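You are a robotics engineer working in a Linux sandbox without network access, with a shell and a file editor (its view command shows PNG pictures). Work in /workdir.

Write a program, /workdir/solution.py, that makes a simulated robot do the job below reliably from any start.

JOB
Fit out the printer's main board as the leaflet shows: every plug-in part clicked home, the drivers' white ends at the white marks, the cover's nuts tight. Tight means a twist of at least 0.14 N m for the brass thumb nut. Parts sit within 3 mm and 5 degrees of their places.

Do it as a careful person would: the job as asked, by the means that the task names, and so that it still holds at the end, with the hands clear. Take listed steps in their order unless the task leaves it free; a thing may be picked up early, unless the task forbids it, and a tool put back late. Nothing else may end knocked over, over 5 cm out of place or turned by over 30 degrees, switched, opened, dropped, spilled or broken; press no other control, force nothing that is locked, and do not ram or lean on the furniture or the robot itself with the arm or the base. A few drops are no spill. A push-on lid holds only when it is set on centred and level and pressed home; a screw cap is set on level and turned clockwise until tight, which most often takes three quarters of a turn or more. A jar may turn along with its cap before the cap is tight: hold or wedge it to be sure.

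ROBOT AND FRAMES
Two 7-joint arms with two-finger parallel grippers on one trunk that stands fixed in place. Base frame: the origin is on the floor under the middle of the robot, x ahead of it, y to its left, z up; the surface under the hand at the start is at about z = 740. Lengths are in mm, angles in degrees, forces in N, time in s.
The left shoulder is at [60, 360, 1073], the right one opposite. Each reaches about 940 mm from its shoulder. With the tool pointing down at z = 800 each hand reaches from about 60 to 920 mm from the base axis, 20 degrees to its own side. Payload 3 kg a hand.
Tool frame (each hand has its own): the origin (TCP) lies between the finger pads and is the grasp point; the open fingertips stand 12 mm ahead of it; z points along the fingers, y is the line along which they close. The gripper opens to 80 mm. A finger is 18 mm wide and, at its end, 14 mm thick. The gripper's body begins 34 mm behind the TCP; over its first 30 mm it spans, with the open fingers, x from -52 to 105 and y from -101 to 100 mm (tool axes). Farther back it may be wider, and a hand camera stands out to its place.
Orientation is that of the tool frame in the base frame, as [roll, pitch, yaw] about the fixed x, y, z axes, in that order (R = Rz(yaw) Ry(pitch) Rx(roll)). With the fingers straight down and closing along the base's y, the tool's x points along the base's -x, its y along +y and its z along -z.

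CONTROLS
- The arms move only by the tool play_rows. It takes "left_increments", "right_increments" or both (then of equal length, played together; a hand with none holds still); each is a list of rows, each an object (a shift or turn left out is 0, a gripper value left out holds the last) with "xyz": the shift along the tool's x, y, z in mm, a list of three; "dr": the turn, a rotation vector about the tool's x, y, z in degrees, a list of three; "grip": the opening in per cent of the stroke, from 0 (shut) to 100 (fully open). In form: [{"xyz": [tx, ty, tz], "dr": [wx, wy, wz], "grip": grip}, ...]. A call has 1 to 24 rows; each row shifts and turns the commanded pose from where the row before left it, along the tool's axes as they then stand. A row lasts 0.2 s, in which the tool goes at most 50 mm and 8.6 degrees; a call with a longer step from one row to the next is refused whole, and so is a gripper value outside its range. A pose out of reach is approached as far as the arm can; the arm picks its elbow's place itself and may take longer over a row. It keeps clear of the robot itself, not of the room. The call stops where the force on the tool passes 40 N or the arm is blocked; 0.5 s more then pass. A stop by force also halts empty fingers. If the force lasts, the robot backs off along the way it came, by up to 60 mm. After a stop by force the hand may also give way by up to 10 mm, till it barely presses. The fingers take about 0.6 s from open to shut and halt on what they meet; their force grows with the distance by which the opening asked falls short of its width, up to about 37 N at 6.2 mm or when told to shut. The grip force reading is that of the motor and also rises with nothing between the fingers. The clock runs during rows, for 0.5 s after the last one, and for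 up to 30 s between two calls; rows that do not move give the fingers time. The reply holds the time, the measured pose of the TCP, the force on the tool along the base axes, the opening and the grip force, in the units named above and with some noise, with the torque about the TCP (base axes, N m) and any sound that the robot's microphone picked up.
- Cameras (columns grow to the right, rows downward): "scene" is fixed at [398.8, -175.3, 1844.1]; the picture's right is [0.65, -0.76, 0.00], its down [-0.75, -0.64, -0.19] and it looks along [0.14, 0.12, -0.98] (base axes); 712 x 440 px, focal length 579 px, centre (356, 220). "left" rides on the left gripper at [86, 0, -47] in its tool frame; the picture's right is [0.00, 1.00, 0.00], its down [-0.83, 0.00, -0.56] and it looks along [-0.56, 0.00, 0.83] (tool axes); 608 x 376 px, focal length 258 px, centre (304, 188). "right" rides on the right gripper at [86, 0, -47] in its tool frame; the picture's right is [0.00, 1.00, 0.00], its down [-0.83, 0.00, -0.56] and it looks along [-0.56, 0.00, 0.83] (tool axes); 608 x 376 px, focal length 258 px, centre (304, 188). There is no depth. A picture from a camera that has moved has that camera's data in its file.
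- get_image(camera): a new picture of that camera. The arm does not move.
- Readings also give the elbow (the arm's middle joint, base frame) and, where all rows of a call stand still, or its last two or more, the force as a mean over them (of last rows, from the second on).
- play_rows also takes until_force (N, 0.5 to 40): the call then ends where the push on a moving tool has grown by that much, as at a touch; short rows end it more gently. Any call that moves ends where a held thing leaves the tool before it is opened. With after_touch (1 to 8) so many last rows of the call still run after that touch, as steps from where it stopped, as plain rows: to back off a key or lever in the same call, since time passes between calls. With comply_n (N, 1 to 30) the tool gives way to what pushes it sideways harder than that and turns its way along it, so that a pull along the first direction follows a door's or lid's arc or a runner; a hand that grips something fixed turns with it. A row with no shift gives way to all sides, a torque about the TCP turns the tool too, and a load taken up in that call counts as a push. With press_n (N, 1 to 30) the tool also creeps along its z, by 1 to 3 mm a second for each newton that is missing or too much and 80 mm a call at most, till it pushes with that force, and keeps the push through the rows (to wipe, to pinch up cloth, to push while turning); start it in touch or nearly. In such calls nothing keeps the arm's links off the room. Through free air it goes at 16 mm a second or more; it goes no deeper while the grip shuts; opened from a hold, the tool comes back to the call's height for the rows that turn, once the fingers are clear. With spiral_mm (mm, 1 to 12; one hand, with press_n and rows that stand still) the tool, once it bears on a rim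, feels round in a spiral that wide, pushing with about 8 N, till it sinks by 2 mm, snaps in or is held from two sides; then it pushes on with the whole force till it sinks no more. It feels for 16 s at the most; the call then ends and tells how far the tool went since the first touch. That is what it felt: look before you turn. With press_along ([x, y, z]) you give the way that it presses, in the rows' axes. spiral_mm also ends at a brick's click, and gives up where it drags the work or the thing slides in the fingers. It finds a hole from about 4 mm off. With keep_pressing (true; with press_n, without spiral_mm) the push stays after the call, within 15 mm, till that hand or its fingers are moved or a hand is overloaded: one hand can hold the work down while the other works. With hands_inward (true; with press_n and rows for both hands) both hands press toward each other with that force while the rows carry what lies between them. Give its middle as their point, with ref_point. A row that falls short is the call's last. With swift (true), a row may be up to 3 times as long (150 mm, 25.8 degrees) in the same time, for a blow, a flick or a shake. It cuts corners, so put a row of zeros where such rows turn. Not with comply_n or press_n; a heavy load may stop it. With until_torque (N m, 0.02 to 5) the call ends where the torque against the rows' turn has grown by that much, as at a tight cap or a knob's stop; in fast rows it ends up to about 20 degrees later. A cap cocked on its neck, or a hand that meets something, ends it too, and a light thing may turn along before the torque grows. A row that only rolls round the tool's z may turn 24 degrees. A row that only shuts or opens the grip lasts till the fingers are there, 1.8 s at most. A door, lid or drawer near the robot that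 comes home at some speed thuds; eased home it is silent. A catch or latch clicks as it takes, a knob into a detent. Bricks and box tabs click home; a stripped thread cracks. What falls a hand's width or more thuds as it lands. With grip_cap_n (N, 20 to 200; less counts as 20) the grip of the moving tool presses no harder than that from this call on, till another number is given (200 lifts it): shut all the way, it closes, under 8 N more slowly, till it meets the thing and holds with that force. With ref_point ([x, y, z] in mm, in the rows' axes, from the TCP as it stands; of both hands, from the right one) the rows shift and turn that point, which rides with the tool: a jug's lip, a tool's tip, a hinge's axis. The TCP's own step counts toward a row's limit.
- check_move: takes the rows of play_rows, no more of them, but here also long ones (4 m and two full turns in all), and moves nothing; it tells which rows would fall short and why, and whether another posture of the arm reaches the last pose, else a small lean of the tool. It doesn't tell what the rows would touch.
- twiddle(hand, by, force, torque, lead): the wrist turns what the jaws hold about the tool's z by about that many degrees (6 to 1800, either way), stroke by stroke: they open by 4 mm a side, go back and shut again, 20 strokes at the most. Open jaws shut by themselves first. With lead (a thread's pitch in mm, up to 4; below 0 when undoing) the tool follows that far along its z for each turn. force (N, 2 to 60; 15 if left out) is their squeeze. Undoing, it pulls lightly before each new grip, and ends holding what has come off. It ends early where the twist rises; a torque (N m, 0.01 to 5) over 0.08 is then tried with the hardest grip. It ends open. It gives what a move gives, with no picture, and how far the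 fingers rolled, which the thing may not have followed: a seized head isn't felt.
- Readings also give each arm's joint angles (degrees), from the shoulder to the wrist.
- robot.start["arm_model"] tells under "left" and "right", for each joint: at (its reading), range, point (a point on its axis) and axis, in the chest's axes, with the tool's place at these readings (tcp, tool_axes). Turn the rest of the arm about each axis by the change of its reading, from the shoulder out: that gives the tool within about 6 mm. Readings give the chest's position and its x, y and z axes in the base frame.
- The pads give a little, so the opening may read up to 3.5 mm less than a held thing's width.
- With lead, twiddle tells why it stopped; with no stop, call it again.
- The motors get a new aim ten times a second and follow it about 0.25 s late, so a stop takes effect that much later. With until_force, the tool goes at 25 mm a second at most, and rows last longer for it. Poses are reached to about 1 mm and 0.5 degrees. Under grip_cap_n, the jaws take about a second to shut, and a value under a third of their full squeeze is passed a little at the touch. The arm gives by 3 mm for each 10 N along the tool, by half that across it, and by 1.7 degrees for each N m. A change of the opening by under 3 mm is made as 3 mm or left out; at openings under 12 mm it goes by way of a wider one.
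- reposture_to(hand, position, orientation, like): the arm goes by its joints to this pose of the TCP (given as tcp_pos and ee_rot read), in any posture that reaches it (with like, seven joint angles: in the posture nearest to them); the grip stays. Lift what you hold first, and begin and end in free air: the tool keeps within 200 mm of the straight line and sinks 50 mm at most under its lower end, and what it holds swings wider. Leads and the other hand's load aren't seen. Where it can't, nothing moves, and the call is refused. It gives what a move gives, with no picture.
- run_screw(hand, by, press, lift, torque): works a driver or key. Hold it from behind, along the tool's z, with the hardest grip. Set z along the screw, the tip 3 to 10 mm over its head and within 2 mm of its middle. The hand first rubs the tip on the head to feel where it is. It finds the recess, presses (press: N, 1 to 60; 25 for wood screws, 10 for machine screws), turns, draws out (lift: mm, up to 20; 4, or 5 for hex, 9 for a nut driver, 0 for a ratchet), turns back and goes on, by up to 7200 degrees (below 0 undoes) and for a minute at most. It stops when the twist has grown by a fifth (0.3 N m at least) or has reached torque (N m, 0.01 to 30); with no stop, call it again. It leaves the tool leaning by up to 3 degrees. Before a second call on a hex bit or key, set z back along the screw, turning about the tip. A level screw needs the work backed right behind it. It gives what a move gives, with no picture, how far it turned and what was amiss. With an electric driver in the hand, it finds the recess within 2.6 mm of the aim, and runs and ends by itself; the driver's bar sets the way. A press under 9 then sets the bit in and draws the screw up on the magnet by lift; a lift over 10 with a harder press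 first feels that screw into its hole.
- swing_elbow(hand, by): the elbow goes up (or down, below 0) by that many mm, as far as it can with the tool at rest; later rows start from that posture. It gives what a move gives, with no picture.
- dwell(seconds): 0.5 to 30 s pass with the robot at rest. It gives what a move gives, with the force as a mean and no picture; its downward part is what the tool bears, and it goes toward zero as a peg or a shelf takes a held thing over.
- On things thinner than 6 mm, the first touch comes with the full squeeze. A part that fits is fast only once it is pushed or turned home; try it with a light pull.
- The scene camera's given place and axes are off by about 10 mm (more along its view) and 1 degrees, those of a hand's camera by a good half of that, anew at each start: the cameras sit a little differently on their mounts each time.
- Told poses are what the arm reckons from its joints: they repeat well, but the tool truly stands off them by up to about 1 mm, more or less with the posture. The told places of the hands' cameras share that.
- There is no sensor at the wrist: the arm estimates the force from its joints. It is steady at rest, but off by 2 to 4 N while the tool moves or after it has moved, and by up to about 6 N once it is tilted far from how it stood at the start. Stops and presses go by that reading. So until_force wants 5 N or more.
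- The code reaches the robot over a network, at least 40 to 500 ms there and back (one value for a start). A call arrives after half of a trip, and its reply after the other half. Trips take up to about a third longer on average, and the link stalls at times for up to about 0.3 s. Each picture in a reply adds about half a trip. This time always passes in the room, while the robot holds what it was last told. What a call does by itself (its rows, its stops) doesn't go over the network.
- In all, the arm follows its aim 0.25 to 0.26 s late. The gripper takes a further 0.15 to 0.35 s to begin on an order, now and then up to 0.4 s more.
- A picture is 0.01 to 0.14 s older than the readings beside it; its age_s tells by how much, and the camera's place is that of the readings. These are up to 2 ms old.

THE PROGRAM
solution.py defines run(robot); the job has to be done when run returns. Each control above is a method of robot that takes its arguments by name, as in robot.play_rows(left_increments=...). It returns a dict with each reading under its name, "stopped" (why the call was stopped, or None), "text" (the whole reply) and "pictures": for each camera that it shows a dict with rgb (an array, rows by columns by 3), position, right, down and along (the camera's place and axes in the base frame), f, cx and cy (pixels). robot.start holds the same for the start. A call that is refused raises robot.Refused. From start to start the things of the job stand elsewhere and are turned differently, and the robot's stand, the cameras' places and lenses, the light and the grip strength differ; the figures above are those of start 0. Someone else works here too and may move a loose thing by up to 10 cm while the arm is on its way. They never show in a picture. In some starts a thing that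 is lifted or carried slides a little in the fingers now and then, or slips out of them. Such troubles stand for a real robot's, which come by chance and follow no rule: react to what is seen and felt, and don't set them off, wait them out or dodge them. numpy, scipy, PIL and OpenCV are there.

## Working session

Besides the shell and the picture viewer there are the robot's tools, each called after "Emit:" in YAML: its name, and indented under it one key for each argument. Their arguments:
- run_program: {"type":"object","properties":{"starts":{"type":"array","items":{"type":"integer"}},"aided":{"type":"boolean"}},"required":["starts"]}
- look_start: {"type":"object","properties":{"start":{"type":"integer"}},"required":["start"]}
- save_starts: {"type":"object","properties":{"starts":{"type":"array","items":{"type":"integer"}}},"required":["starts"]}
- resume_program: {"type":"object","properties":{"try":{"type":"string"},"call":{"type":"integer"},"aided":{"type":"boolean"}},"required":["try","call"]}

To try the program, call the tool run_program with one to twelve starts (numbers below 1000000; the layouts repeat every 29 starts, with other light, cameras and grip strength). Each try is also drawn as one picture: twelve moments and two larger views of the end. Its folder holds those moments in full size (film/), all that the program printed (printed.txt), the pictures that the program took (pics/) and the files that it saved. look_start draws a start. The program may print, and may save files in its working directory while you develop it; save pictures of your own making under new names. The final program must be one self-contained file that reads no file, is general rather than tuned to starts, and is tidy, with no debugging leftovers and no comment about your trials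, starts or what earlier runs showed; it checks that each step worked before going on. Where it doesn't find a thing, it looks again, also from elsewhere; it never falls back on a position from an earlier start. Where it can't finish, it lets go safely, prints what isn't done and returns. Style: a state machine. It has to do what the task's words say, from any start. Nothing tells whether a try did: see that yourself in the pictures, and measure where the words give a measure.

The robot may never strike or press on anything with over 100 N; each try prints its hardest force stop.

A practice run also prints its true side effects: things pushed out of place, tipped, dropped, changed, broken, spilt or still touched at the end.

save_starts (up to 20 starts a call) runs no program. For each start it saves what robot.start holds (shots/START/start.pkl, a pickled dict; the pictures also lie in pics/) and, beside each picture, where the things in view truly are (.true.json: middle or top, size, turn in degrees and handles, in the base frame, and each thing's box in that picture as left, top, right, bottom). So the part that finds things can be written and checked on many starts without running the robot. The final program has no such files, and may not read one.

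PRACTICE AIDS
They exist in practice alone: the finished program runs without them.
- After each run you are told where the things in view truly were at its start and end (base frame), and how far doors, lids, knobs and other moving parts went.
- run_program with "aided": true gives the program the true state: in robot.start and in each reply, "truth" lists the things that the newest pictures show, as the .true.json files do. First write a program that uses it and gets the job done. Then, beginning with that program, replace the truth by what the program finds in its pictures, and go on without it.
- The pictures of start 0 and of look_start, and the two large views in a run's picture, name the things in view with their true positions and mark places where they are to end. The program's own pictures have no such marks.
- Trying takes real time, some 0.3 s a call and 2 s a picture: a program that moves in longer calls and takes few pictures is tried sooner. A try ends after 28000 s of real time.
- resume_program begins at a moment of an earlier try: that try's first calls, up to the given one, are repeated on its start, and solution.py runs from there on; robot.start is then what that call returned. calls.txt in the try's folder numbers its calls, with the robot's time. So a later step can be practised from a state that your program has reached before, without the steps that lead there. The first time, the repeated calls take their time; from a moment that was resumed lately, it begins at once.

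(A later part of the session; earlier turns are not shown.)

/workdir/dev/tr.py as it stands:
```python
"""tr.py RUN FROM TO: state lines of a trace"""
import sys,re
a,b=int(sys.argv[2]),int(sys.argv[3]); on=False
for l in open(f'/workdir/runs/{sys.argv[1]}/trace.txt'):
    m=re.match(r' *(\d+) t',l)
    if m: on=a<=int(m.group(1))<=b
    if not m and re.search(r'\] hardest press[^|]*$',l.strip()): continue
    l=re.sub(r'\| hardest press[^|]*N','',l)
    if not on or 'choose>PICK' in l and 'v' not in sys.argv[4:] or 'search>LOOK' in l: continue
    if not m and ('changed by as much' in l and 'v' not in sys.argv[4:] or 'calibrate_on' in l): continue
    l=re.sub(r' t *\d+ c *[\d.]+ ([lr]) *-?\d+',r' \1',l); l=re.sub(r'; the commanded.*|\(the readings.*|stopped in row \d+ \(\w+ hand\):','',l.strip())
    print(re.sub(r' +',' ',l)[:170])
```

Emit:
run_program:
  starts: [145,146,147,148,149,151,154,156,159,160,161,162]

```text
start 145: the program ran to its end; ended at 2724 s after 808 calls; force stops 0; side effects: none; picture: runs/046_start145/film.png
truly, at the start (base frame, mm): spacer sleeve middle [739.0, -41.0, 760.0], turned -103.0 degrees; spacer sleeve middle [814.0, 14.0, 760.0], turned -5.0 degrees; spacer sleeve middle [444.0, -50.0, 760.0], turned 152.0 degrees; spacer sleeve middle [517.0, -114.0, 760.0], turned -98.0 degrees; fan cover middle [710.0, -392.0, 752.0], turned 63.0 degrees; motor driver middle [375.0, 191.0, 751.0], turned 35.0 degrees; motor driver middle [648.0, 139.0, 751.0], turned -103.0 degrees; motor driver middle [644.0, 84.0, 751.0], turned 100.0 degrees; motor driver middle [484.0, -19.0, 751.0], turned 89.0 degrees; motor driver middle [519.0, -65.0, 751.0], turned 22.0 degrees; terminal block middle [520.0, -425.0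, 751.0], turned 171.0 degrees; terminal block middle [561.0, -252.0, 751.0], turned 0.0 degrees; red fuse middle [512.0, 241.0, 743.0], turned 0.0 degrees; blue fuse middle [787.0, -88.0, 743.0], turned -93.0 degrees; yellow relay middle [481.0, -138.0, 753.0], turned 2.0 degrees; brass thumb nut middle [512.0, 133.0, 748.0], turned 129.0 degrees
truly, at the end (base frame, mm): spacer sleeve middle [580.0, -45.0, 776.0], turned -143.0 degrees; spacer sleeve middle [681.0, -45.0, 776.0], turned 60.0 degrees; spacer sleeve middle [680.0, -195.0, 776.0], turned 91.0 degrees; spacer sleeve middle [580.0, -195.0, 776.0], turned 86.0 degrees; fan cover middle [630.0, -120.0, 808.0], turned 90.0 degrees; motor driver middle [650.0, -64.0, 767.0], turned -90.0 degrees; motor driver middle [650.0, -120.0, 767.0], turned -90.0 degrees; motor driver middle [650.0, -148.0, 767.0], turned -90.0 degrees; motor driver middle [650.0, -176.0, 767.0], turned -90.0 degrees; motor driver middle [650.0, -92.0, 767.0], turned -90.0 degrees; terminal block middle [602.0, -96.0, 768.0], turned -90.0 degrees; terminal block middle [602.0, -68.0, 768.0], turned 90.0 degrees; red fuse middle [602.0, -123.0, 765.0], turned -90.0 degrees; blue fuse middle [602.0, -142.0, 765.0], turned -90.0 degrees; yellow relay middle [602.0, -170.0, 769.0], turned -90.0 degrees; brass thumb nut middle [580.0, -45.0, 808.0], turned 5.0 degrees
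real 3239 cpu 143 calls 808

start 146: the program ran to its end; ended at 2181 s after 700 calls; force stops 0; side effects: none; picture: runs/046_start146/film.png
truly, at the start (base frame, mm): spacer sleeve middle [846.0, 213.0, 760.0], turned -10.0 degrees; spacer sleeve middle [470.0, 134.0, 760.0], turned 122.0 degrees; spacer sleeve middle [514.0, -206.0, 760.0], turned 47.0 degrees; spacer sleeve middle [763.0, -120.0, 760.0], turned 80.0 degrees; fan cover middle [710.0, -409.0, 752.0], turned 172.0 degrees; motor driver middle [455.0, 246.0, 751.0], turned -16.0 degrees; motor driver middle [390.0, 95.0, 751.0], turned 91.0 degrees; motor driver middle [566.0, 94.0, 751.0], turned 151.0 degrees; motor driver middle [460.0, -53.0, 751.0], turned 140.0 degrees; motor driver middle [411.0, -117.0, 751.0], turned 153.0 degrees; terminal block middle [604.0, -230.0, 751.0], turned 45.0 degrees; terminal block middle [526.0, -167.0, 751.0], turned 178.0 degrees; red fuse middle [552.0, 292.0, 743.0], turned -111.0 degrees; blue fuse middle [587.0, 168.0, 743.0], turned -38.0 degrees; yellow relay middle [520.0, -408.0, 753.0], turned 171.0 degrees; brass thumb nut middle [528.0, 204.0, 748.0], turned 73.0 degrees
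truly, at the end (base frame, mm): spacer sleeve middle [681.0, -195.0, 776.0], turned 160.0 degrees; spacer sleeve middle [580.0, -195.0, 776.0], turned -80.0 degrees; fan cover middle [630.0, -120.0, 808.0], turned -90.0 degrees; motor driver middle [650.0, -64.0, 767.0], turned -89.0 degrees; motor driver middle [650.0, -92.0, 767.0], turned -89.0 degrees; motor driver middle [650.0, -148.0, 767.0], turned -90.0 degrees; motor driver middle [650.0, -176.0, 767.0], turned -90.0 degrees; terminal block middle [602.0, -96.0, 768.0], turned 90.0 degrees; terminal block middle [602.0, -68.0, 768.0], turned 90.0 degrees; blue fuse middle [602.0, -142.0, 765.0], turned -90.0 degrees; yellow relay middle [602.0, -170.0, 769.0], turned -90.0 degrees; brass thumb nut middle [580.0, -45.0, 808.0], turned -69.0 degrees; brass thumb nut middle [680.0, -45.0, 808.0], turned 132.0 degrees; brass thumb nut middle [580.0, -195.0, 808.0], turned -169.0 degrees; brass thumb nut middle [680.0, -195.0, 808.0], turned 55.0 degrees; new pinion middle [590.0, -640.0, 753.0], turned -78.0 degrees
real 2733 cpu 111 calls 700

start 147: the program ran to its end; ended at 2289 s after 797 calls; force stops 0; side effects: none; picture: runs/046_start147/film.png
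truly, at the start (base frame, mm): spacer sleeve middle [770.0, 265.0, 760.0], turned -28.0 degrees; spacer sleeve middle [754.0, -225.0, 760.0], turned 143.0 degrees; spacer sleeve middle [522.0, 71.0, 760.0], turned -19.0 degrees; spacer sleeve middle [594.0, 68.0, 760.0], turned -19.0 degrees; fan cover middle [604.0, -384.0, 752.0], turned 88.0 degrees; motor driver middle [548.0, 244.0, 751.0], turned -126.0 degrees; motor driver middle [580.0, 168.0, 751.0], turned 114.0 degrees; motor driver middle [445.0, 86.0, 751.0], turned -87.0 degrees; motor driver middle [514.0, -11.0, 751.0], turned 87.0 degrees; motor driver middle [422.0, -8.0, 751.0], turned -137.0 degrees; terminal block middle [463.0, -268.0, 751.0], turned 163.0 degrees; terminal block middle [521.0, -111.0, 751.0], turned 93.0 degrees; red fuse middle [754.0, 82.0, 749.0], turned 24.0 degrees; blue fuse middle [571.0, 0.0, 743.0], turned 147.0 degrees; yellow relay middle [468.0, -78.0, 753.0], turned -149.0 degrees; brass thumb nut middle [603.0, 244.0, 748.0], turned -74.0 degrees
truly, at the end (base frame, mm): spacer sleeve middle [580.0, -195.0, 776.0], turned -105.0 degrees; spacer sleeve middle [681.0, -195.0, 776.0], turned 98.0 degrees; spacer sleeve middle [580.0, -44.0, 776.0], turned 157.0 degrees; spacer sleeve middle [680.0, -45.0, 776.0], turned 31.0 degrees; fan cover middle [630.0, -120.0, 808.0], turned 90.0 degrees; motor driver middle [650.0, -120.0, 767.0], turned -90.0 degrees; motor driver middle [650.0, -64.0, 767.0], turned -89.0 degrees; motor driver middle [650.0, -148.0, 767.0], turned -90.0 degrees; motor driver middle [650.0, -176.0, 767.0], turned -90.0 degrees; terminal block middle [602.0, -68.0, 768.0], turned -89.0 degrees; terminal block middle [602.0, -96.0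, 768.0], turned 90.0 degrees; red fuse middle [602.0, -123.0, 765.0], turned 90.0 degrees; blue fuse middle [602.0, -142.0, 765.0], turned 90.0 degrees; yellow relay middle [602.0, -170.0, 769.0], turned -90.0 degrees; brass thumb nut middle [580.0, -45.0, 808.0], turned 54.0 degrees; brass thumb nut middle [580.0, -195.0, 808.0], turned 0.0 degrees
real 2830 cpu 119 calls 797

start 148: the program ran to its end; ended at 2247 s after 790 calls; force stops 0; side effects: none; picture: runs/046_start148/film.png
truly, at the start (base frame, mm): spacer sleeve middle [509.0, -74.0, 760.0], turned -64.0 degrees; spacer sleeve middle [517.0, -124.0, 760.0], turned 35.0 degrees; spacer sleeve middle [798.0, -203.0, 760.0], turned 97.0 degrees; spacer sleeve middle [549.0, 71.0, 760.0], turned -177.0 degrees; fan cover middle [674.0, -376.0, 752.0], turned -123.0 degrees; motor driver middle [636.0, 182.0, 751.0], turned 93.0 degrees; motor driver middle [584.0, 59.0, 751.0], turned -1.0 degrees; motor driver middle [401.0, 43.0, 751.0], turned -66.0 degrees; motor driver middle [553.0, 172.0, 751.0], turned 77.0 degrees; motor driver middle [543.0, 20.0, 751.0], turned -69.0 degrees; terminal block middle [328.0, -197.0, 751.0], turned -168.0 degrees; terminal block middle [546.0, -230.0, 751.0], turned 142.0 degrees; red fuse middle [823.0, 217.0, 743.0], turned -24.0 degrees; blue fuse middle [724.0, -109.0, 743.0], turned 177.0 degrees; yellow relay middle [446.0, -206.0, 753.0], turned -179.0 degrees; brass thumb nut middle [694.0, 303.0, 748.0], turned -125.0 degrees
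truly, at the end (base frame, mm): spacer sleeve middle [680.0, -196.0, 776.0], turned -30.0 degrees; spacer sleeve middle [580.0, -45.0, 776.0], turned -1.0 degrees; fan cover middle [630.0, -119.0, 808.0], turned -90.0 degrees; motor driver middle [650.0, -176.0, 767.0], turned -90.0 degrees; motor driver middle [650.0, -148.0, 767.0], turned -90.0 degrees; motor driver middle [650.0, -64.0, 767.0], turned -90.0 degrees; motor driver middle [650.0, -120.0, 767.0], turned -90.0 degrees; motor driver middle [650.0, -92.0, 767.0], turned -90.0 degrees; terminal block middle [602.0, -68.0, 768.0], turned -90.0 degrees; terminal block middle [602.0, -96.0, 768.0], turned 90.0 degrees; red fuse middle [602.0, -123.0, 765.0], turned -90.0 degrees; yellow relay middle [602.0, -170.0, 769.0], turned 90.0 degrees; brass thumb nut middle [680.0, -45.0, 808.0], turned -117.0 degrees; brass thumb nut middle [680.0, -195.0, 808.0], turned 83.0 degrees; brass thumb nut middle [580.0, -45.0, 808.0], turned -74.0 degrees; brass thumb nut middle [580.0, -195.0, 808.0], turned 120.0 degrees
real 2572 cpu 133 calls 790

start 149: the program ran to its end; ended at 1931 s after 681 calls; force stops 0; side effects: none; picture: runs/046_start149/film.png
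truly, at the start (base frame, mm): spacer sleeve middle [539.0, 184.0, 760.0], turned 14.0 degrees; spacer sleeve middle [469.0, 363.0, 760.0], turned -173.0 degrees; spacer sleeve middle [604.0, 358.0, 760.0], turned 26.0 degrees; spacer sleeve middle [783.0, 409.0, 760.0], turned 5.0 degrees; fan cover middle [700.0, -298.0, 752.0], turned -102.0 degrees; motor driver middle [616.0, 259.0, 751.0], turned -118.0 degrees; motor driver middle [523.0, 321.0, 751.0], turned -84.0 degrees; motor driver middle [510.0, 267.0, 751.0], turned 110.0 degrees; motor driver middle [537.0, 120.0, 751.0], turned 117.0 degrees; motor driver middle [570.0, 233.0, 751.0], turned -95.0 degrees; terminal block middle [581.0, 14.0, 751.0], turned 155.0 degrees; terminal block middle [428.0, -266.0, 751.0], turned 32.0 degrees; red fuse middle [786.0, -2.0, 743.0], turned -13.0 degrees; blue fuse middle [886.0, 341.0, 743.0], turned -128.0 degrees; yellow relay middle [772.0, -110.0, 753.0], turned -34.0 degrees; brass thumb nut middle [689.0, 353.0, 748.0], turned 172.0 degrees
truly, at the end (base frame, mm): spacer sleeve middle [730.0, 105.0, 776.0], turned -11.0 degrees; spacer sleeve middle [630.0, -45.0, 776.0], turned -101.0 degrees; spacer sleeve middle [730.0, -45.0, 776.0], turned -13.0 degrees; fan cover middle [680.0, 31.0, 808.0], turned -90.0 degrees; motor driver middle [700.0, 30.0, 767.0], turned -90.0 degrees; motor driver middle [700.0, 86.0, 767.0], turned -90.0 degrees; motor driver middle [700.0, -26.0, 767.0], turned -90.0 degrees; motor driver middle [700.0, 2.0, 767.0], turned -90.0 degrees; motor driver middle [700.0, 58.0, 767.0], turned -89.0 degrees; terminal block middle [652.0, 82.0, 768.0], turned 90.0 degrees; terminal block middle [652.0, 54.0, 768.0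], turned 90.0 degrees; red fuse middle [652.0, 27.0, 765.0], turned 90.0 degrees; yellow relay middle [652.0, -20.0, 769.0], turned -90.0 degrees; brass thumb nut middle [630.0, -45.0, 808.0], turned 27.0 degrees; brass thumb nut middle [730.0, 105.0, 808.0], turned -65.0 degrees; brass thumb nut middle [730.0, -45.0, 808.0], turned 29.0 degrees
real 2302 cpu 105 calls 681

start 151: the program ran to its end; ended at 2117 s after 691 calls; force stops 0; side effects: none; picture: runs/046_start151/film.png
truly, at the start (base frame, mm): spacer sleeve middle [732.0, 224.0, 760.0], turned -92.0 degrees; spacer sleeve middle [547.0, 2.0, 760.0], turned -41.0 degrees; spacer sleeve middle [769.0, 85.0, 766.0], turned -132.0 degrees; spacer sleeve middle [905.0, 98.0, 760.0], turned 176.0 degrees; fan cover middle [690.0, -520.0, 752.0], turned 53.0 degrees; motor driver middle [444.0, 49.0, 751.0], turned 126.0 degrees; motor driver middle [619.0, 149.0, 751.0], turned -56.0 degrees; motor driver middle [516.0, 73.0, 751.0], turned -112.0 degrees; motor driver middle [565.0, 51.0, 751.0], turned -49.0 degrees; motor driver middle [508.0, -223.0, 751.0], turned -121.0 degrees; terminal block middle [522.0, -170.0, 751.0], turned 76.0 degrees; terminal block middle [549.0, -258.0, 751.0], turned -25.0 degrees; red fuse middle [480.0, 127.0, 743.0], turned 173.0 degrees; blue fuse middle [468.0, -162.0, 743.0], turned 60.0 degrees; yellow relay middle [446.0, -337.0, 753.0], turned -85.0 degrees; brass thumb nut middle [624.0, 190.0, 748.0], turned -90.0 degrees
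truly, at the end (base frame, mm): spacer sleeve middle [680.0, -95.0, 776.0], turned -30.0 degrees; spacer sleeve middle [580.0, -95.0, 776.0], turned 123.0 degrees; spacer sleeve middle [681.0, -245.0, 776.0], turned 174.0 degrees; spacer sleeve middle [580.0, -245.0, 776.0], turned -76.0 degrees; fan cover middle [630.0, -169.0, 808.0], turned 90.0 degrees; motor driver middle [650.0, -114.0, 767.0], turned -90.0 degrees; motor driver middle [650.0, -226.0, 767.0], turned -90.0 degrees; motor driver middle [650.0, -170.0, 767.0], turned -90.0 degrees; motor driver middle [650.0, -142.0, 767.0], turned -90.0 degrees; motor driver middle [650.0, -198.0, 767.0], turned -90.0 degrees; terminal block middle [602.0, -146.0, 768.0], turned 90.0 degrees; terminal block middle [602.0, -118.0, 768.0], turned -90.0 degrees; red fuse middle [602.0, -173.0, 765.0], turned -90.0 degrees; blue fuse middle [602.0, -192.0, 765.0], turned 90.0 degrees; yellow relay middle [602.0, -220.0, 769.0], turned -90.0 degrees; brass thumb nut middle [580.0, -95.0, 808.0], turned 49.0 degrees
real 2595 cpu 127 calls 691

start 154: the program ran to its end; ended at 2469 s after 697 calls; force stops 0; side effects: none; picture: runs/046_start154/film.png
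truly, at the start (base frame, mm): spacer sleeve middle [821.0, 228.0, 760.0], turned -58.0 degrees; spacer sleeve middle [838.0, 263.0, 760.0], turned 176.0 degrees; spacer sleeve middle [744.0, 359.0, 760.0], turned -155.0 degrees; spacer sleeve middle [485.0, 26.0, 760.0], turned 5.0 degrees; fan cover middle [650.0, -316.0, 752.0], turned -38.0 degrees; motor driver middle [422.0, 276.0, 751.0], turned -29.0 degrees; motor driver middle [614.0, 249.0, 751.0], turned -110.0 degrees; motor driver middle [502.0, 257.0, 751.0], turned -98.0 degrees; motor driver middle [510.0, 177.0, 751.0], turned 88.0 degrees; motor driver middle [526.0, 16.0, 751.0], turned 84.0 degrees; terminal block middle [677.0, -175.0, 751.0], turned -57.0 degrees; terminal block middle [749.0, -112.0, 751.0], turned -114.0 degrees; red fuse middle [750.0, 50.0, 743.0], turned -39.0 degrees; blue fuse middle [536.0, 212.0, 743.0], turned 22.0 degrees; yellow relay middle [559.0, -144.0, 753.0], turned -96.0 degrees; brass thumb nut middle [592.0, 318.0, 748.0], turned -56.0 degrees
truly, at the end (base frame, mm): spacer sleeve middle [680.0, -95.0, 776.0], turned -110.0 degrees; spacer sleeve middle [580.0, -95.0, 776.0], turned 124.0 degrees; spacer sleeve middle [580.0, 55.0, 776.0], turned 39.0 degrees; spacer sleeve middle [680.0, 55.0, 776.0], turned 68.0 degrees; fan cover middle [630.0, -20.0, 808.0], turned -90.0 degrees; motor driver middle [650.0, 36.0, 767.0], turned -90.0 degrees; motor driver middle [650.0, 8.0, 767.0], turned -90.0 degrees; motor driver middle [650.0, -20.0, 767.0], turned -90.0 degrees; motor driver middle [650.0, -76.0, 767.0], turned -90.0 degrees; motor driver middle [650.0, -48.0, 767.0], turned -90.0 degrees; terminal block middle [602.0, 4.0, 768.0],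 turned -90.0 degrees; terminal block middle [602.0, 32.0, 768.0], turned -90.0 degrees; blue fuse middle [602.0, -42.0, 765.0], turned -90.0 degrees; yellow relay middle [602.0, -70.0, 769.0], turned -90.0 degrees; brass thumb nut middle [580.0, 55.0, 808.0], turned 75.0 degrees; brass thumb nut middle [580.0, -95.0, 808.0], turned -149.0 degrees
real 3097 cpu 107 calls 697

start 156: the program ran to its end; ended at 2274 s after 714 calls; force stops 0; side effects: none; picture: runs/046_start156/film.png
truly, at the start (base frame, mm): spacer sleeve middle [863.0, 153.0, 760.0], turned 33.0 degrees; spacer sleeve middle [550.0, -169.0, 760.0], turned -71.0 degrees; spacer sleeve middle [476.0, -180.0, 760.0], turned 117.0 degrees; spacer sleeve middle [780.0, -51.0, 760.0], turned 167.0 degrees; fan cover middle [788.0, -442.0, 752.0], turned -177.0 degrees; motor driver middle [714.0, 248.0, 751.0], turned -113.0 degrees; motor driver middle [621.0, 196.0, 751.0], turned -19.0 degrees; motor driver middle [628.0, 147.0, 751.0], turned -177.0 degrees; motor driver middle [445.0, 43.0, 751.0], turned 16.0 degrees; motor driver middle [480.0, -134.0, 751.0], turned 46.0 degrees; terminal block middle [555.0, -399.0, 751.0], turned -163.0 degrees; terminal block middle [572.0, -355.0, 751.0], turned -109.0 degrees; red fuse middle [774.0, -98.0, 743.0], turned -37.0 degrees; blue fuse middle [526.0, -82.0, 743.0], turned 129.0 degrees; yellow relay middle [661.0, -467.0, 753.0], turned 116.0 degrees; brass thumb nut middle [592.0, 143.0, 748.0], turned -179.0 degrees
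truly, at the end (base frame, mm): spacer sleeve middle [730.0, -94.0, 776.0], turned 81.0 degrees; spacer sleeve middle [630.0, -245.0, 776.0], turned 111.0 degrees; spacer sleeve middle [730.0, -245.0, 776.0], turned 42.0 degrees; spacer sleeve middle [630.0, -95.0, 776.0], turned -82.0 degrees; fan cover middle [680.0, -170.0, 808.0], turned -90.0 degrees; motor driver middle [700.0, -114.0, 767.0], turned -89.0 degrees; motor driver middle [700.0, -142.0, 767.0], turned -90.0 degrees; motor driver middle [700.0, -170.0, 767.0], turned -90.0 degrees; motor driver middle [700.0, -198.0, 767.0], turned -90.0 degrees; motor driver middle [700.0, -226.0, 767.0], turned -90.0 degrees; terminal block middle [652.0, -118.0, 768.0], turned -90.0 degrees; terminal block middle [652.0, -146.0, 768.0], turned -90.0 degrees; red fuse middle [652.0, -173.0, 765.0], turned -90.0 degrees; blue fuse middle [652.0, -192.0, 765.0], turned -90.0 degrees; yellow relay middle [652.0, -220.0, 769.0], turned 90.0 degrees; brass thumb nut middle [630.0, -95.0, 808.0], turned -62.0 degrees
real 2850 cpu 89 calls 714

start 159: the program ran to its end; ended at 2008 s after 686 calls; force stops 1, the hardest at 40 N; side effects: none; picture: runs/046_start159/film.png
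truly, at the start (base frame, mm): spacer sleeve middle [850.0, 266.0, 760.0], turned -170.0 degrees; spacer sleeve middle [494.0, 175.0, 760.0], turned 58.0 degrees; spacer sleeve middle [500.0, -39.0, 760.0], turned 109.0 degrees; spacer sleeve middle [710.0, 114.0, 760.0], turned 52.0 degrees; fan cover middle [719.0, -216.0, 752.0], turned 98.0 degrees; motor driver middle [453.0, 160.0, 751.0], turned -119.0 degrees; motor driver middle [497.0, 263.0, 751.0], turned 54.0 degrees; motor driver middle [415.0, 76.0, 751.0], turned -175.0 degrees; motor driver middle [510.0, 87.0, 751.0], turned -24.0 degrees; motor driver middle [504.0, 23.0, 751.0], turned 49.0 degrees; terminal block middle [442.0, -32.0, 751.0], turned 166.0 degrees; terminal block middle [580.0, -182.0, 751.0], turned 93.0 degrees; red fuse middle [438.0, 12.0, 743.0], turned -79.0 degrees; blue fuse middle [784.0, 300.0, 749.0], turned 169.0 degrees; yellow relay middle [597.0, -302.0, 753.0], turned -155.0 degrees; brass thumb nut middle [578.0, 258.0, 748.0], turned 121.0 degrees
truly, at the end (base frame, mm): spacer sleeve middle [580.0, -95.0, 776.0], turned -119.0 degrees; spacer sleeve middle [680.0, -94.0, 776.0], turned 73.0 degrees; fan cover middle [631.0, -20.0, 808.0], turned 90.0 degrees; motor driver middle [650.0, -20.0, 767.0], turned -91.0 degrees; motor driver middle [650.0, -48.0, 767.0], turned -90.0 degrees; motor driver middle [650.0, -76.0, 767.0], turned -90.0 degrees; terminal block middle [602.0, 4.0, 768.0], turned 90.0 degrees; red fuse middle [602.0, -23.0, 765.0], turned -90.0 degrees; blue fuse middle [602.0, -42.0, 765.0], turned 90.0 degrees; yellow relay middle [602.0, -70.0, 769.0], turned -90.0 degrees; brass thumb nut middle [580.0, -95.0, 808.0], turned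 85.0 degrees; brass thumb nut middle [680.0, -95.0, 808.0], turned 116.0 degrees; clamp knob middle [605.0, -634.0, 843.0], turned -90.0 degrees; new pinion middle [590.0, -540.0, 753.0], turned -78.0 degrees; stripped pinion middle [605.0, -670.0, 811.0], turned -90.0 degrees; gear bridge middle [605.0, -700.0, 836.0], turned -90.0 degrees
real 2262 cpu 97 calls 686

start 160: the program ran to its end; ended at 2131 s after 805 calls; force stops 1, the hardest at 40 N; side effects: none; picture: runs/046_start160/film.png
truly, at the start (base frame, mm): spacer sleeve middle [653.0, 235.0, 760.0], turned 145.0 degrees; spacer sleeve middle [632.0, 67.0, 746.0], turned -40.0 degrees; spacer sleeve middle [780.0, -1.0, 760.0], turned -161.0 degrees; spacer sleeve middle [511.0, -70.0, 760.0], turned 79.0 degrees; fan cover middle [640.0, -311.0, 752.0], turned -22.0 degrees; motor driver middle [424.0, 250.0, 751.0], turned -9.0 degrees; motor driver middle [653.0, 155.0, 751.0], turned 39.0 degrees; motor driver middle [549.0, 194.0, 751.0], turned -169.0 degrees; motor driver middle [435.0, 11.0, 751.0], turned -46.0 degrees; motor driver middle [597.0, 93.0, 751.0], turned -91.0 degrees; terminal block middle [848.0, -169.0, 751.0], turned 131.0 degrees; terminal block middle [602.0, -190.0, 751.0], turned 110.0 degrees; red fuse middle [778.0, 43.0, 743.0], turned 15.0 degrees; blue fuse middle [789.0, -43.0, 743.0], turned 49.0 degrees; yellow relay middle [776.0, -213.0, 753.0], turned -72.0 degrees; brass thumb nut middle [598.0, 232.0, 748.0], turned 164.0 degrees
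truly, at the end (base frame, mm): spacer sleeve middle [631.0, 5.0, 776.0], turned -58.0 degrees; spacer sleeve middle [630.0, -145.0, 776.0], turned 137.0 degrees; spacer sleeve middle [731.0, -145.0, 776.0], turned 36.0 degrees; fan cover middle [680.0, -70.0, 808.0], turned -90.0 degrees; motor driver middle [700.0, -14.0, 767.0], turned -90.0 degrees; motor driver middle [700.0, -126.0, 767.0], turned -90.0 degrees; motor driver middle [700.0, -70.0, 767.0], turned -91.0 degrees; motor driver middle [700.0, -42.0, 767.0], turned -90.0 degrees; motor driver middle [700.0, -98.0, 767.0], turned -90.0 degrees; terminal block middle [652.0, -18.0, 768.0], turned 90.0 degrees; terminal block middle [652.0, -46.0, 768.0], turned 90.0 degrees; red fuse middle [652.0, -73.0, 765.0], turned -90.0 degrees; blue fuse middle [652.0, -92.0, 765.0], turned -89.0 degrees; yellow relay middle [652.0, -120.0, 769.0], turned -90.0 degrees; brass thumb nut middle [630.0, 5.0, 808.0], turned -62.0 degrees; brass thumb nut middle [730.0, 5.0, 808.0], turned 147.0 degrees
real 2543 cpu 128 calls 805

start 161: the program ran to its end; ended at 2245 s after 652 calls; force stops 0; side effects: none; picture: runs/046_start161/film.png
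truly, at the start (base frame, mm): spacer sleeve middle [537.0, 0.0, 760.0], turned -37.0 degrees; spacer sleeve middle [695.0, -21.0, 760.0], turned 31.0 degrees; spacer sleeve middle [612.0, -27.0, 760.0], turned 146.0 degrees; spacer sleeve middle [807.0, -105.0, 760.0], turned 49.0 degrees; fan cover middle [706.0, -547.0, 752.0], turned -108.0 degrees; motor driver middle [482.0, 108.0, 751.0], turned 69.0 degrees; motor driver middle [505.0, 55.0, 751.0], turned -145.0 degrees; motor driver middle [612.0, 32.0, 751.0], turned -82.0 degrees; motor driver middle [501.0, -34.0, 751.0], turned 170.0 degrees; motor driver middle [548.0, -101.0, 751.0], turned -45.0 degrees; terminal block middle [511.0, -252.0, 751.0], turned -3.0 degrees; terminal block middle [446.0, -455.0, 751.0], turned -138.0 degrees; red fuse middle [580.0, 161.0, 743.0], turned 42.0 degrees; blue fuse middle [855.0, -277.0, 743.0], turned 48.0 degrees; yellow relay middle [692.0, -399.0, 753.0], turned -83.0 degrees; brass thumb nut middle [610.0, 109.0, 748.0], turned -83.0 degrees
truly, at the end (base frame, mm): spacer sleeve middle [731.0, -244.0, 776.0], turned -102.0 degrees; spacer sleeve middle [630.0, -94.0, 776.0], turned 62.0 degrees; spacer sleeve middle [631.0, -245.0, 776.0], turned -85.0 degrees; spacer sleeve middle [731.0, -94.0, 776.0], turned 133.0 degrees; fan cover middle [680.0, -170.0, 808.0], turned -90.0 degrees; motor driver middle [700.0, -114.0, 767.0], turned -90.0 degrees; motor driver middle [700.0, -170.0, 767.0], turned -89.0 degrees; motor driver middle [700.0, -142.0, 767.0], turned -90.0 degrees; motor driver middle [700.0, -226.0, 767.0], turned -90.0 degrees; motor driver middle [700.0, -198.0, 767.0], turned -89.0 degrees; terminal block middle [652.0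, -118.0, 768.0], turned 90.0 degrees; terminal block middle [652.0, -146.0, 768.0], turned -90.0 degrees; red fuse middle [652.0, -173.0, 765.0], turned -90.0 degrees; blue fuse middle [652.0, -192.0, 765.0], turned -90.0 degrees; yellow relay middle [652.0, -220.0, 769.0], turned -90.0 degrees; brass thumb nut middle [630.0, -95.0, 808.0], turned 40.0 degrees
real 2638 cpu 88 calls 652

start 162: the program ran to its end; ended at 2141 s after 659 calls; force stops 0; side effects: none; picture: runs/046_start162/film.png
truly, at the start (base frame, mm): spacer sleeve middle [771.0, -22.0, 746.0], turned -90.0 degrees; spacer sleeve middle [806.0, 168.0, 766.0], turned 172.0 degrees; spacer sleeve middle [511.0, -8.0, 760.0], turned -149.0 degrees; spacer sleeve middle [554.0, -4.0, 760.0], turned -47.0 degrees; fan cover middle [763.0, -326.0, 752.0], turned -167.0 degrees; motor driver middle [688.0, 173.0, 751.0], turned -132.0 degrees; motor driver middle [555.0, 212.0, 751.0], turned 30.0 degrees; motor driver middle [606.0, 73.0, 751.0], turned -58.0 degrees; motor driver middle [574.0, 130.0, 751.0], turned -112.0 degrees; motor driver middle [478.0, -96.0, 751.0], turned -50.0 degrees; terminal block middle [473.0, -19.0, 751.0], turned -42.0 degrees; terminal block middle [536.0, -100.0, 751.0], turned 118.0 degrees; red fuse middle [728.0, 315.0, 743.0], turned -54.0 degrees; blue fuse middle [503.0, 251.0, 743.0], turned -143.0 degrees; yellow relay middle [520.0, -386.0, 753.0], turned 31.0 degrees; brass thumb nut middle [730.0, 270.0, 748.0], turned -52.0 degrees
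truly, at the end (base frame, mm): spacer sleeve middle [730.0, 5.0, 776.0], turned -141.0 degrees; spacer sleeve middle [730.0, -145.0, 776.0], turned 172.0 degrees; fan cover middle [680.0, -70.0, 808.0], turned 90.0 degrees; motor driver middle [700.0, -98.0, 767.0], turned -90.0 degrees; motor driver middle [700.0, -14.0, 767.0], turned -90.0 degrees; motor driver middle [700.0, -42.0, 767.0], turned -89.0 degrees; motor driver middle [700.0, -126.0, 767.0], turned -90.0 degrees; terminal block middle [652.0, -46.0, 768.0], turned -90.0 degrees; terminal block middle [652.0, -18.0, 768.0], turned 90.0 degrees; yellow relay middle [652.0, -120.0, 769.0], turned 90.0 degrees; brass thumb nut middle [730.0, 5.0, 808.0], turned -35.0 degrees; brass thumb nut middle [730.0, -145.0, 808.0], turned -75.0 degrees; brass thumb nut middle [630.0, 5.0, 808.0], turned 33.0 degrees; brass thumb nut middle [630.0, -145.0, 808.0], turned 166.0 degrees; clamp knob middle [655.0, -684.0, 843.0], turned -90.0 degrees; new pinion middle [640.0, -590.0, 753.0], turned -78.0 degrees
real 2478 cpu 86 calls 659
```

```bash
cd /workdir && export OMP_NUM_THREADS=1 OPENBLAS_NUM_THREADS=1 && for d in runs/046_*; do echo -n "$d: tight $(grep -c 'tight True' $d/trace.txt)/$(grep -c 'screw>' $d/trace.txt) snaps $(grep -c -i 'snap\|click' $d/trace.txt) left $(grep -c 'left the tool' $d/trace.txt) | "; grep "twiddle" $d/trace.txt | grep -v "'torque': 0.1}" | grep "rose to the" | grep -o "'torque': [0-9.]*" | tr '\n' ' ' | sed "s/'torque': //g"; grep -h "Not done\|broken" $d/printed.txt; echo; done; python dev/odd.py 046 | grep -v "twiddle\|look>CHOOSE $" | cut -c1-190 | head -90
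```

```text
runs/046_start145: tight 4/4 snaps 10 left 1 | 0.2 0.25 0.2 0.18 
runs/046_start146: tight 4/4 snaps 10 left 0 | 0.2 0.18 0.25 0.2 
runs/046_start147: tight 4/4 snaps 10 left 2 | 0.2 0.25 0.25 0.2 
runs/046_start148: tight 4/4 snaps 10 left 1 | 0.25 0.2 0.25 0.25 
runs/046_start149: tight 4/4 snaps 10 left 0 | 0.25 0.25 0.25 0.25 
runs/046_start151: tight 4/4 snaps 10 left 0 | 0.25 0.25 0.25 0.25 
runs/046_start154: tight 4/4 snaps 10 left 0 | 0.18 0.25 0.2 0.2 
runs/046_start156: tight 4/4 snaps 10 left 0 | 0.2 0.2 0.18 0.2 
runs/046_start159: tight 4/4 snaps 10 left 1 | 0.25 0.25 0.25 0.25 
runs/046_start160: tight 4/4 snaps 10 left 1 | 0.25 0.25 0.25 0.25 
runs/046_start161: tight 4/4 snaps 10 left 0 | 0.2 0.25 0.2 0.18 
runs/046_start162: tight 4/4 snaps 10 left 0 | 0.2 0.2 0.2 0.2 
== 046_start145 picks 28 aside 7 hand 3 spirals 4 finals 12
 311 play_rows {} [602.8, -140.7, 806.0] stopped in row 13 (right hand): the held thing left the tool; the commanded pose is now the measured one
 310 t 714 c 0.1 r -9 aim>SEARCH gap 0.0 held [ 0.3 0. 26.4] p0.0 s1.00 f0.00 seat [-28. -22.] board [0. 0. 0.]
 315 t 722 c 0.0 r -22 choose>SURVEY blue fuse [499. -23. 742.] TO_OTHER_HAND o12 p-0 c2
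 612 t1396 c 0.4 r 20 aim>SET_DOWN gap 39.5 held [ 0.3 0. 31.4] p-0.2 s0.87 f0.45 seat [0. 0.] board [ 0.1 0.1 -0. ]
 777 t2414 c 0.5 r -4 aim>INSERT gap 18.2 held [ 0. -0. 17.5] p-0.1 s0.91 f0.68 seat [ 50. -75.] board [-0.1 -0.5 0. ] WAS [ 0. 0. 15.5]
 784 play_rows {'press_n': 10.0, 'spiral_mm': 4} [679.8, -194.2, 821.7] the right tool went since the first touch: [0.0, 0.1, -0.1]
   ... 1 more
== 046_start146 picks 23 aside 4 hand 2 spirals 4 finals 11
 398 play_rows {} [445.3, -241.6, 900.7] right hand out of reach, approached as far as the arm can: row 1 (row 1: joint 5, 6 at its end (1 is at the shoulder); short by 12.0 mm and 7.0 degre
== 046_start147 picks 26 aside 4 hand 3 spirals 4 finals 9
 100 t 190 c 0.3 l 23 aim>INSERT gap 17.9 held [-0.2 0.2 25.9] p0.2 s0.94 f0.63 seat [20. 28.] board [ 0.1 -0.1 -0. ] WAS [-0.2 0.4 23.5]
 412 play_rows {} [537.1, -177.3, 859.1] heard: thud | stopped in row 9 (right hand): the held thing left the tool; the commanded pose is now the measured one
 411 t 762 c 0.1 r 24 aim>SEARCH gap 0.0 held [-0.4 -0. 24.1] p-0.1 s1.00 f0.00 seat [-28. 24.] board [0. 0. 0.]
 427 play_rows {} [584.8, -115.2, 858.0] stopped in row 9 (right hand): the held thing left the tool; the commanded pose is now the measured one
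 426 t 790 c 0.0 r 20 aim>SEARCH gap 0.0 held [ 0.6 -0. 23.6] p-0.2 s1.00 f0.00 seat [-28. 24.] board [0. 0. 0.]
 431 t 796 c 0.0 r 5 choose>SURVEY terminal block [ 515. -201. 756.] TO_SEAT o12 p0 c2
 475 play_rows {} [468.2, -81.3, 980.8] right hand out of reach, approached as far as the arm can: row 6 (row 6: joint 5, 6 at its end (1 is at the shoulder); short by 26.0 mm and 0.0 degree
 476 play_rows {} [496.2, -289.3, 964.9] right hand out of reach, approached as far as the arm can: row 11 (row 11: joint 6, 7 at its end (1 is at the shoulder); short by 25.0 mm and 7.0 deg
 478 t 877 c 0.0 l 12 aim>SET_DOWN gap 14.8 held [-0.1 -0. 27.7] p0.3 s1.00 f0.00 seat [-28. 24.] board [0. 0. 0.]
 668 t1212 c 0.7 l 38 aim>INSERT gap 18.2 held [-0.1 0.1 17.8] p-0.1 s0.99 f0.68 seat [-50. 75.] board [ 0.5 -0.1 0. ] WAS [-0.1 0. 16. ]
   ... 3 more
== 046_start148 picks 26 aside 5 hand 3 spirals 5 finals 7
 112 t 218 c 0.3 l 20 aim>INSERT gap 17.9 held [ 0.4 0.1 26. ] p0.0 s0.90 f0.44 seat [20. 28.] board [-0.2 0.2 0. ] WAS [ 0.4 0.4 22.8]
 137 t 269 c 0.3 l 20 aim>INSERT gap 17.9 held [-0.3 0.1 25.2] p0.2 s0.90 f0.57 seat [20. 0.] board [ 0.1 -0.4 0. ] WAS [-0.3 0.4 23.2]
 552 play_rows {} [543.1, 63.0, 848.2] heard: thud | stopped in row 14 (left hand): the held thing left the tool; the commanded pose is now the measured one
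 551 t1024 c 0.3 l 23 aim>SEARCH gap 0.0 held [ 0.1 0. 15.3] p-0.1 s1.00 f0.00 seat [-50. 75.] board [0. 0. 0.]
 556 t1029 c 0.0 l 12 choose>SURVEY nut [519. 135. 748.] TO_SEAT o12 p0 c2
 690 t1666 c 0.0 l 12 aim>SET_DOWN gap 17.4 held [ 0.1 0. 24. ] p-0.1 s1.00 f0.00 seat [50. 75.] board [0. 0. 0.]
 766 t2037 c 0.8 r 33 aim>INSERT gap 17.9 held [-0.1 -0.1 18.3] p-0.3 s0.99 f0.56 seat [-50. -75.] board [ 0.2 0. -0. ] WAS [-0.1 -0. 16.3]
== 046_start149 picks 24 aside 5 hand 2 spirals 7 finals 4
 578 play_rows {'press_n': 10.0, 'spiral_mm': 4} [730.3, 105.7, 818.4] the left tool went since the first touch: [0.1, 0.2, -0.8]
== 046_start151 picks 24 aside 4 hand 2 spirals 5 finals 6
 66 t 143 c 0.2 l 34 pick>LOOK 
 604 play_rows {'press_n': 10.0, 'spiral_mm': 4} [679.5, -95.0, 819.5] the left tool went since the first touch: [0.0, 0.1, -1.1]
== 046_start154 picks 23 aside 3 hand 2 spirals 4 finals 12
 92 t 204 c 0.1 l 29 pick>LOOK 
 566 play_rows {'press_n': 10.0, 'spiral_mm': 4} [679.8, 54.4, 819.0] the left tool went since the first touch: [0.1, 0.2, -1.5]
== 046_start156 picks 24 aside 4 hand 2 spirals 4 finals 13
 373 t 663 c 0.1 r -25 pick>LOOK 
== 046_start159 picks 23 aside 2 hand 3 spirals 7 finals 4
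 117 t 239 c 0.2 l 43 pick>LOOK 
 164 t 336 c 0.3 l 22 aim>INSERT gap 17.8 held [ 0.2 0.3 26.5] p-0.1 s0.90 f0.54 seat [ 20. -28.] board [-0. -0. -0.] WAS [ 0.2 0.4 23.4]
 199 play_rows {'press_n': 25.0, 'spiral_mm': 4} [654.8, -74.6, 785.7] the left tool went since the first touch: [3.2, 2.9, 0.0] | stopped in row 6 (left hand): the force on the tool passed 
 197 t 396 c 0.0 l 21 insert>AIM off [ 4.4 1.2 36.4]
 200 t 403 c 0.3 l 20 aim>INSERT gap 18.1 held [ 0.2 0.1 19.2] p0.1 s0.79 f0.29 seat [ 20. -56.] board [-0.3 -0. -0. ] WAS [ 0.2 0.2 22.9]
 503 play_rows {} [551.9, -76.1, 872.1] heard: thud | stopped in row 24 (right hand): the held thing left the tool; the commanded pose is now the measured one
 502 t 969 c 0.2 r 32 aim>SEARCH gap 0.0 held [-0.6 -0. 37.8] p0.0 s1.00 f0.00 seat [-50. -75.] board [0. 0. 0.]
== 046_start160 picks 26 aside 5 hand 5 spirals 4 finals 4
 97 t 179 c 0.2 l 27 aim>INSERT gap 17.9 held [ 0.3 0.1 24.8] p0.1 s0.93 f0.58 seat [20. 28.] board [ 0.1 -0.1 -0. ] WAS [ 0.3 0.4 22.8]
 295 play_rows {} [468.6, 84.8, 984.3] left hand out of reach, approached as far as the arm can: row 6 (row 6: joint 5, 6 at its end (1 is at the shoulder); short by 21.0 mm and 1.0 degrees)
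 296 play_rows {} [495.1, 290.4, 966.5] left hand out of reach, approached as far as the arm can: row 11 (row 11: joint 6, 7 at its end (1 is at the shoulder); short by 26.0 mm and 7.0 degre
 475 play_rows {} [581.2, -103.2, 872.2] heard: thud | stopped in row 22 (right hand): the held thing left the tool; the commanded pose is now the measured one
 474 t 860 c 0.3 r 26 aim>SEARCH gap 0.0 held [-0.5 -0. 37.4] p0.2 s1.00 f0.00 seat [-50. -75.] board [0. 0. 0.]
 510 play_rows {} [635.4, 71.9, 751.0] stopped in row 1 (left hand): the force on the tool passed its limit at 40 N (the readings are from after the stop); the commanded pose is now the meas
 511 t 949 c 0.3 l 74 hand_over>SET_DOWN gap 12.2 held [13.2 0. 7.2] p-90.0 s1.00 f0.00
 532 t 971 c 0.0 r 18 choose>SURVEY sleeve [478. -27. 744.] TO_OTHER_HAND o12 p-0 c2
== 046_start161 picks 21 aside 2 hand 2 spirals 5 finals 11
== 046_start162 picks 20 aside 1 hand 3 spirals 5 finals 12
```

```bash
cd /workdir && export OMP_NUM_THREADS=1 OPENBLAS_NUM_THREADS=1 && python dev/tr.py 046_start160 495 560 | cut -c1-150; python dev/calls.py 046_start160 503 514 j | cut -c1-260; echo; python dev/tr.py 046_start159 180 212 | cut -c1-170; python dev/calls.py 046_start159 193 205 | cut -c1-230
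```

```text
497 l insert>CHECK off [ 0.8 -0.2 0.2]
find_fitted d [ 0.3 0.1 -0.2] s0.90 f0.71
497 l check>CHOOSE
500 l choose>LOOK sleeve [632. 67. 744.] TO_OTHER_HAND o12 p-0 c2
500 l look>CHOOSE sleeve [617.9 52. 744.8] y50 t90 s1.00 f0.95
510 play_rows {} [635.4, 71.9, 751.0] the force on the tool passed its limit at 40 N 
505 l pick>HAND_OVER gap 12.2 held [13.2 0. 7.2] p-90.0 s1.00 f0.00
find_offered d [-0.3 0.5 1.1] rot [4.9 0. 0. ] s-0.72 f0.41
find_offered d [ 0.5 -0.3 0.2] rot [0.4 0.1 0.1] s-0.90 f0.31
511 l hand_over>SET_DOWN gap 12.2 held [13.2 0. 7.2] p-90.0 s1.00 f0.00
521 l set_down>CHOOSE
525 r choose>LOOK sleeve [478. -27. 744.] TO_OTHER_HAND o12 p-0 c2
528 r look>CHOOSE
532 r choose>SURVEY sleeve [478. -27. 744.] TO_OTHER_HAND o12 p-0 c2
532 r survey>CHOOSE 8 parts ['[679.1 -70.1 754. ] y-0 t0', '[680.3 -69.8 755.9] y0 t0']
554 l choose>LOOK sleeve [634. 64. 746.] TO_OTHER_HAND o12 p-0 c4
557 l look>CHOOSE sleeve [621.1 49.1 744.6] y50 t90 s1.00 f0.99
503 pic left
504 l 6 [ -0. 110.  -0.] [80]  t 916.5 [684.6, 103.1, 845.3] [180.0, 0.0, 152.8] F [-0.4, -0.6, 0.8] g 79.7 [15.8, 38.6, 7.5, 97.5, -6.7, 44.4, -0.8] 
505 pic left
-- choose
-- pick
506 l 21 [-15.2 -48.4  49.1] [24]  t 922.5 [634.7, 71.7, 796.7] [-179.9, 0.0, 49.7] F [0.0, -0.3, 0.1] g 24.6 [3.3, 42.7, 24.7, 104.0, -26.6, 39.3, -87.1] 
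507 pic left
508 l 3 [-0.1  0.4 30.6]   t 923.9 [635.2, 71.4, 766.0] [-179.9, 0.0, 49.7] F [-0.9, -1.4, -1.8] g 24.6 [4.6, 46.3, 23.1, 102.5, -28.1, 37.1, -86.3] 
509 l 7 [ 0.   0.  15.3]  {'until_force': 10} t 926.0 [635.5, 71.6, 751.0] [-179.9, 0.0, 49.7] F [-0.3, 0.0, 2.1] g 24.6 [5.2, 48.2, 22.3, 101.6, -28.8, 36.0, -85.9] 
510 l 1 [0 0 0] [0] {'grip_cap_n': 200} t 927.3 [635.4, 71.9, 751.0] [-179.9, 0.0, 50.1] F [1.1, -0.5, 2.9] g 11.2 [5.2, 48.1, 22.2, 101.7, -28.7, 36.0, -85.6] stopped in row 1 (left hand): the force on the tool passed its limit at 40 N (the readings are from 
511 l 4 [  0.   -0.1 -45. ]   t 928.6 [635.2, 71.4, 795.5] [-179.9, 0.0, 50.1] F [-1.1, -1.4, -0.7] g 12.2 [3.4, 42.8, 24.6, 103.8, -26.6, 39.3, -86.8] 
-- hand_over
512 l 13 [-135.8 -123.7  -62.4]   t 931.9 [469.9, -0.3, 900.3] [-179.8, 44.9, 90.3] F [0.4, 2.0, 1.9] g 12.2 [-37.2, 40.8, 73.6, 141.9, 28.1, 3.1, -93.8] 
513 r 19 [-126.5  342.5  103.9] [25]  t 937.3 [471.5, -64.2, 955.8] [-179.9, 45.1, -89.6] F [2.1, 2.7, 0.1] g 25.0 [19.4, 0.3, 9.0, 141.9, 74.7, 40.4, -123.3] 
514 pic right

180 l choose>LOOK driver [504. 23. 755.] TO_SEAT o12 p-0 c2
180 l look>CHOOSE driver [504.3 23.2 739.7] y49 t0 s0.88 f0.61
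184 l pick>AIM gap 17.8 held [ 0.2 0.4 23.2] p0.1 s1.00 f0.00
192 l aim>INSERT gap 18.1 held [ 0.2 0.2 22.9] p0.1 s0.91 f0.50 seat [ 20. -56.] board [ 0.1 -0.2 -0. ]
199 play_rows {'press_n': 25.0, 'spiral_mm': 4} [654.8, -74.6, 785.7] the left tool went since the first touch: [3.2, 2.9, 0.0] | the force on the tool passed its limit a
197 l insert>AIM off [ 4.4 1.2 36.4]
200 l aim>INSERT gap 18.1 held [ 0.2 0.1 19.2] p0.1 s0.79 f0.29 seat [ 20. -56.] board [-0.3 -0. -0. ]
207 play_rows {'press_n': 25.0, 'spiral_mm': 4} [649.6, -71.3, 778.0] the left tool went since the first touch: [-2.3, 5.6, -7.7] | heard: snap | it sank and bears again,
205 l insert>CHECK off [0.3 4.6 2.8]
find_fitted d [-0.1 0.2 -0.5] s0.71 f0.48
208 l check>CHOOSE
211 l choose>PRESS_HOME driver [504. 23. 755.] TO_SEAT o12 p0 c2
211 l press_home>CHOOSE
193 l 24 [-129.3  -40.5  -49.7]   t 382.1 [649.6, -76.1, 857.8] [179.9, -0.1, 89.9] F [-0.7, 1.2, -0.7] g 17.8  
194 l 3 [-0.1  0.  57.6]   t 383.4 [650.2, -76.1, 800.2] [179.9, -0.1, 90.0] F [0.6, 1.9, 0.7] g 17.8  
195 pic left
196 l 2 [-0.2  0.3 10.7]  {'until_force': 8} t 385.6 [650.0, -75.9, 789.6] [179.9, -0.1, 90.0] F [0.8, 0.4, 2.2] g 17.8  
197 l 6 [-0.   0.  13.2]  {'until_force': 7} t 387.2 [650.8, -76.5, 785.8] [179.9, -0.1, 90.0] F [-1.0, 1.3, 1.3] g 18.1  stopped in row 5 (left hand): the force on the tool changed by as much as was asked; the commanded pose now 
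-- insert
198 l 6 [0 0 0]  {'press_n': 25.0} t 389.2 [651.9, -77.5, 785.8] [179.7, 0.3, 90.0] F [-7.9, 7.0, 24.4] g 18.1  
199 l 6 [0 0 0]  {'press_n': 25.0, 'spiral_mm': 4} t 394.1 [654.8, -74.6, 785.7] [179.8, 0.0, 90.5] F [0.7, 0.8, -0.1] g 18.1  the left tool went since the first touch: [3.2, 2.9, 0.0] | stopped in row 6 (left hand): the force on 
200 l 2 [  0.    0.1 -30. ]  {'until_force': 20} t 396.2 [654.6, -75.0, 815.3] [179.9, 0.0, 90.5] F [-0.1, 0.4, -1.7] g 18.1  
-- aim
201 l 7 [-1.5 -4.5 15.6]   t 398.4 [649.8, -76.6, 799.6] [-179.8, -0.1, 89.9] F [1.2, 1.3, -0.3] g 18.1  
202 pic left
203 l 2 [-0.  -0.2 14.2]  {'until_force': 8} t 400.5 [649.4, -76.5, 786.3] [-179.8, 0.0, 89.9] F [0.6, 2.6, 0.4] g 18.1  
204 l 2 [0.4 0.4 0.3]   t 401.6 [649.9, -76.2, 785.9] [-179.9, 0.0, 89.9] F [1.6, 0.8, 2.2] g 18.1  
205 l 6 [-0.   0.  13.2]  {'until_force': 7} t 403.0 [650.1, -76.5, 785.9] [-179.8, -0.1, 89.9] F [1.6, 0.5, 1.1] g 18.1  stopped in row 3 (left hand): the force on the tool changed by as much as was asked; the commanded pose now 
-- insert
```

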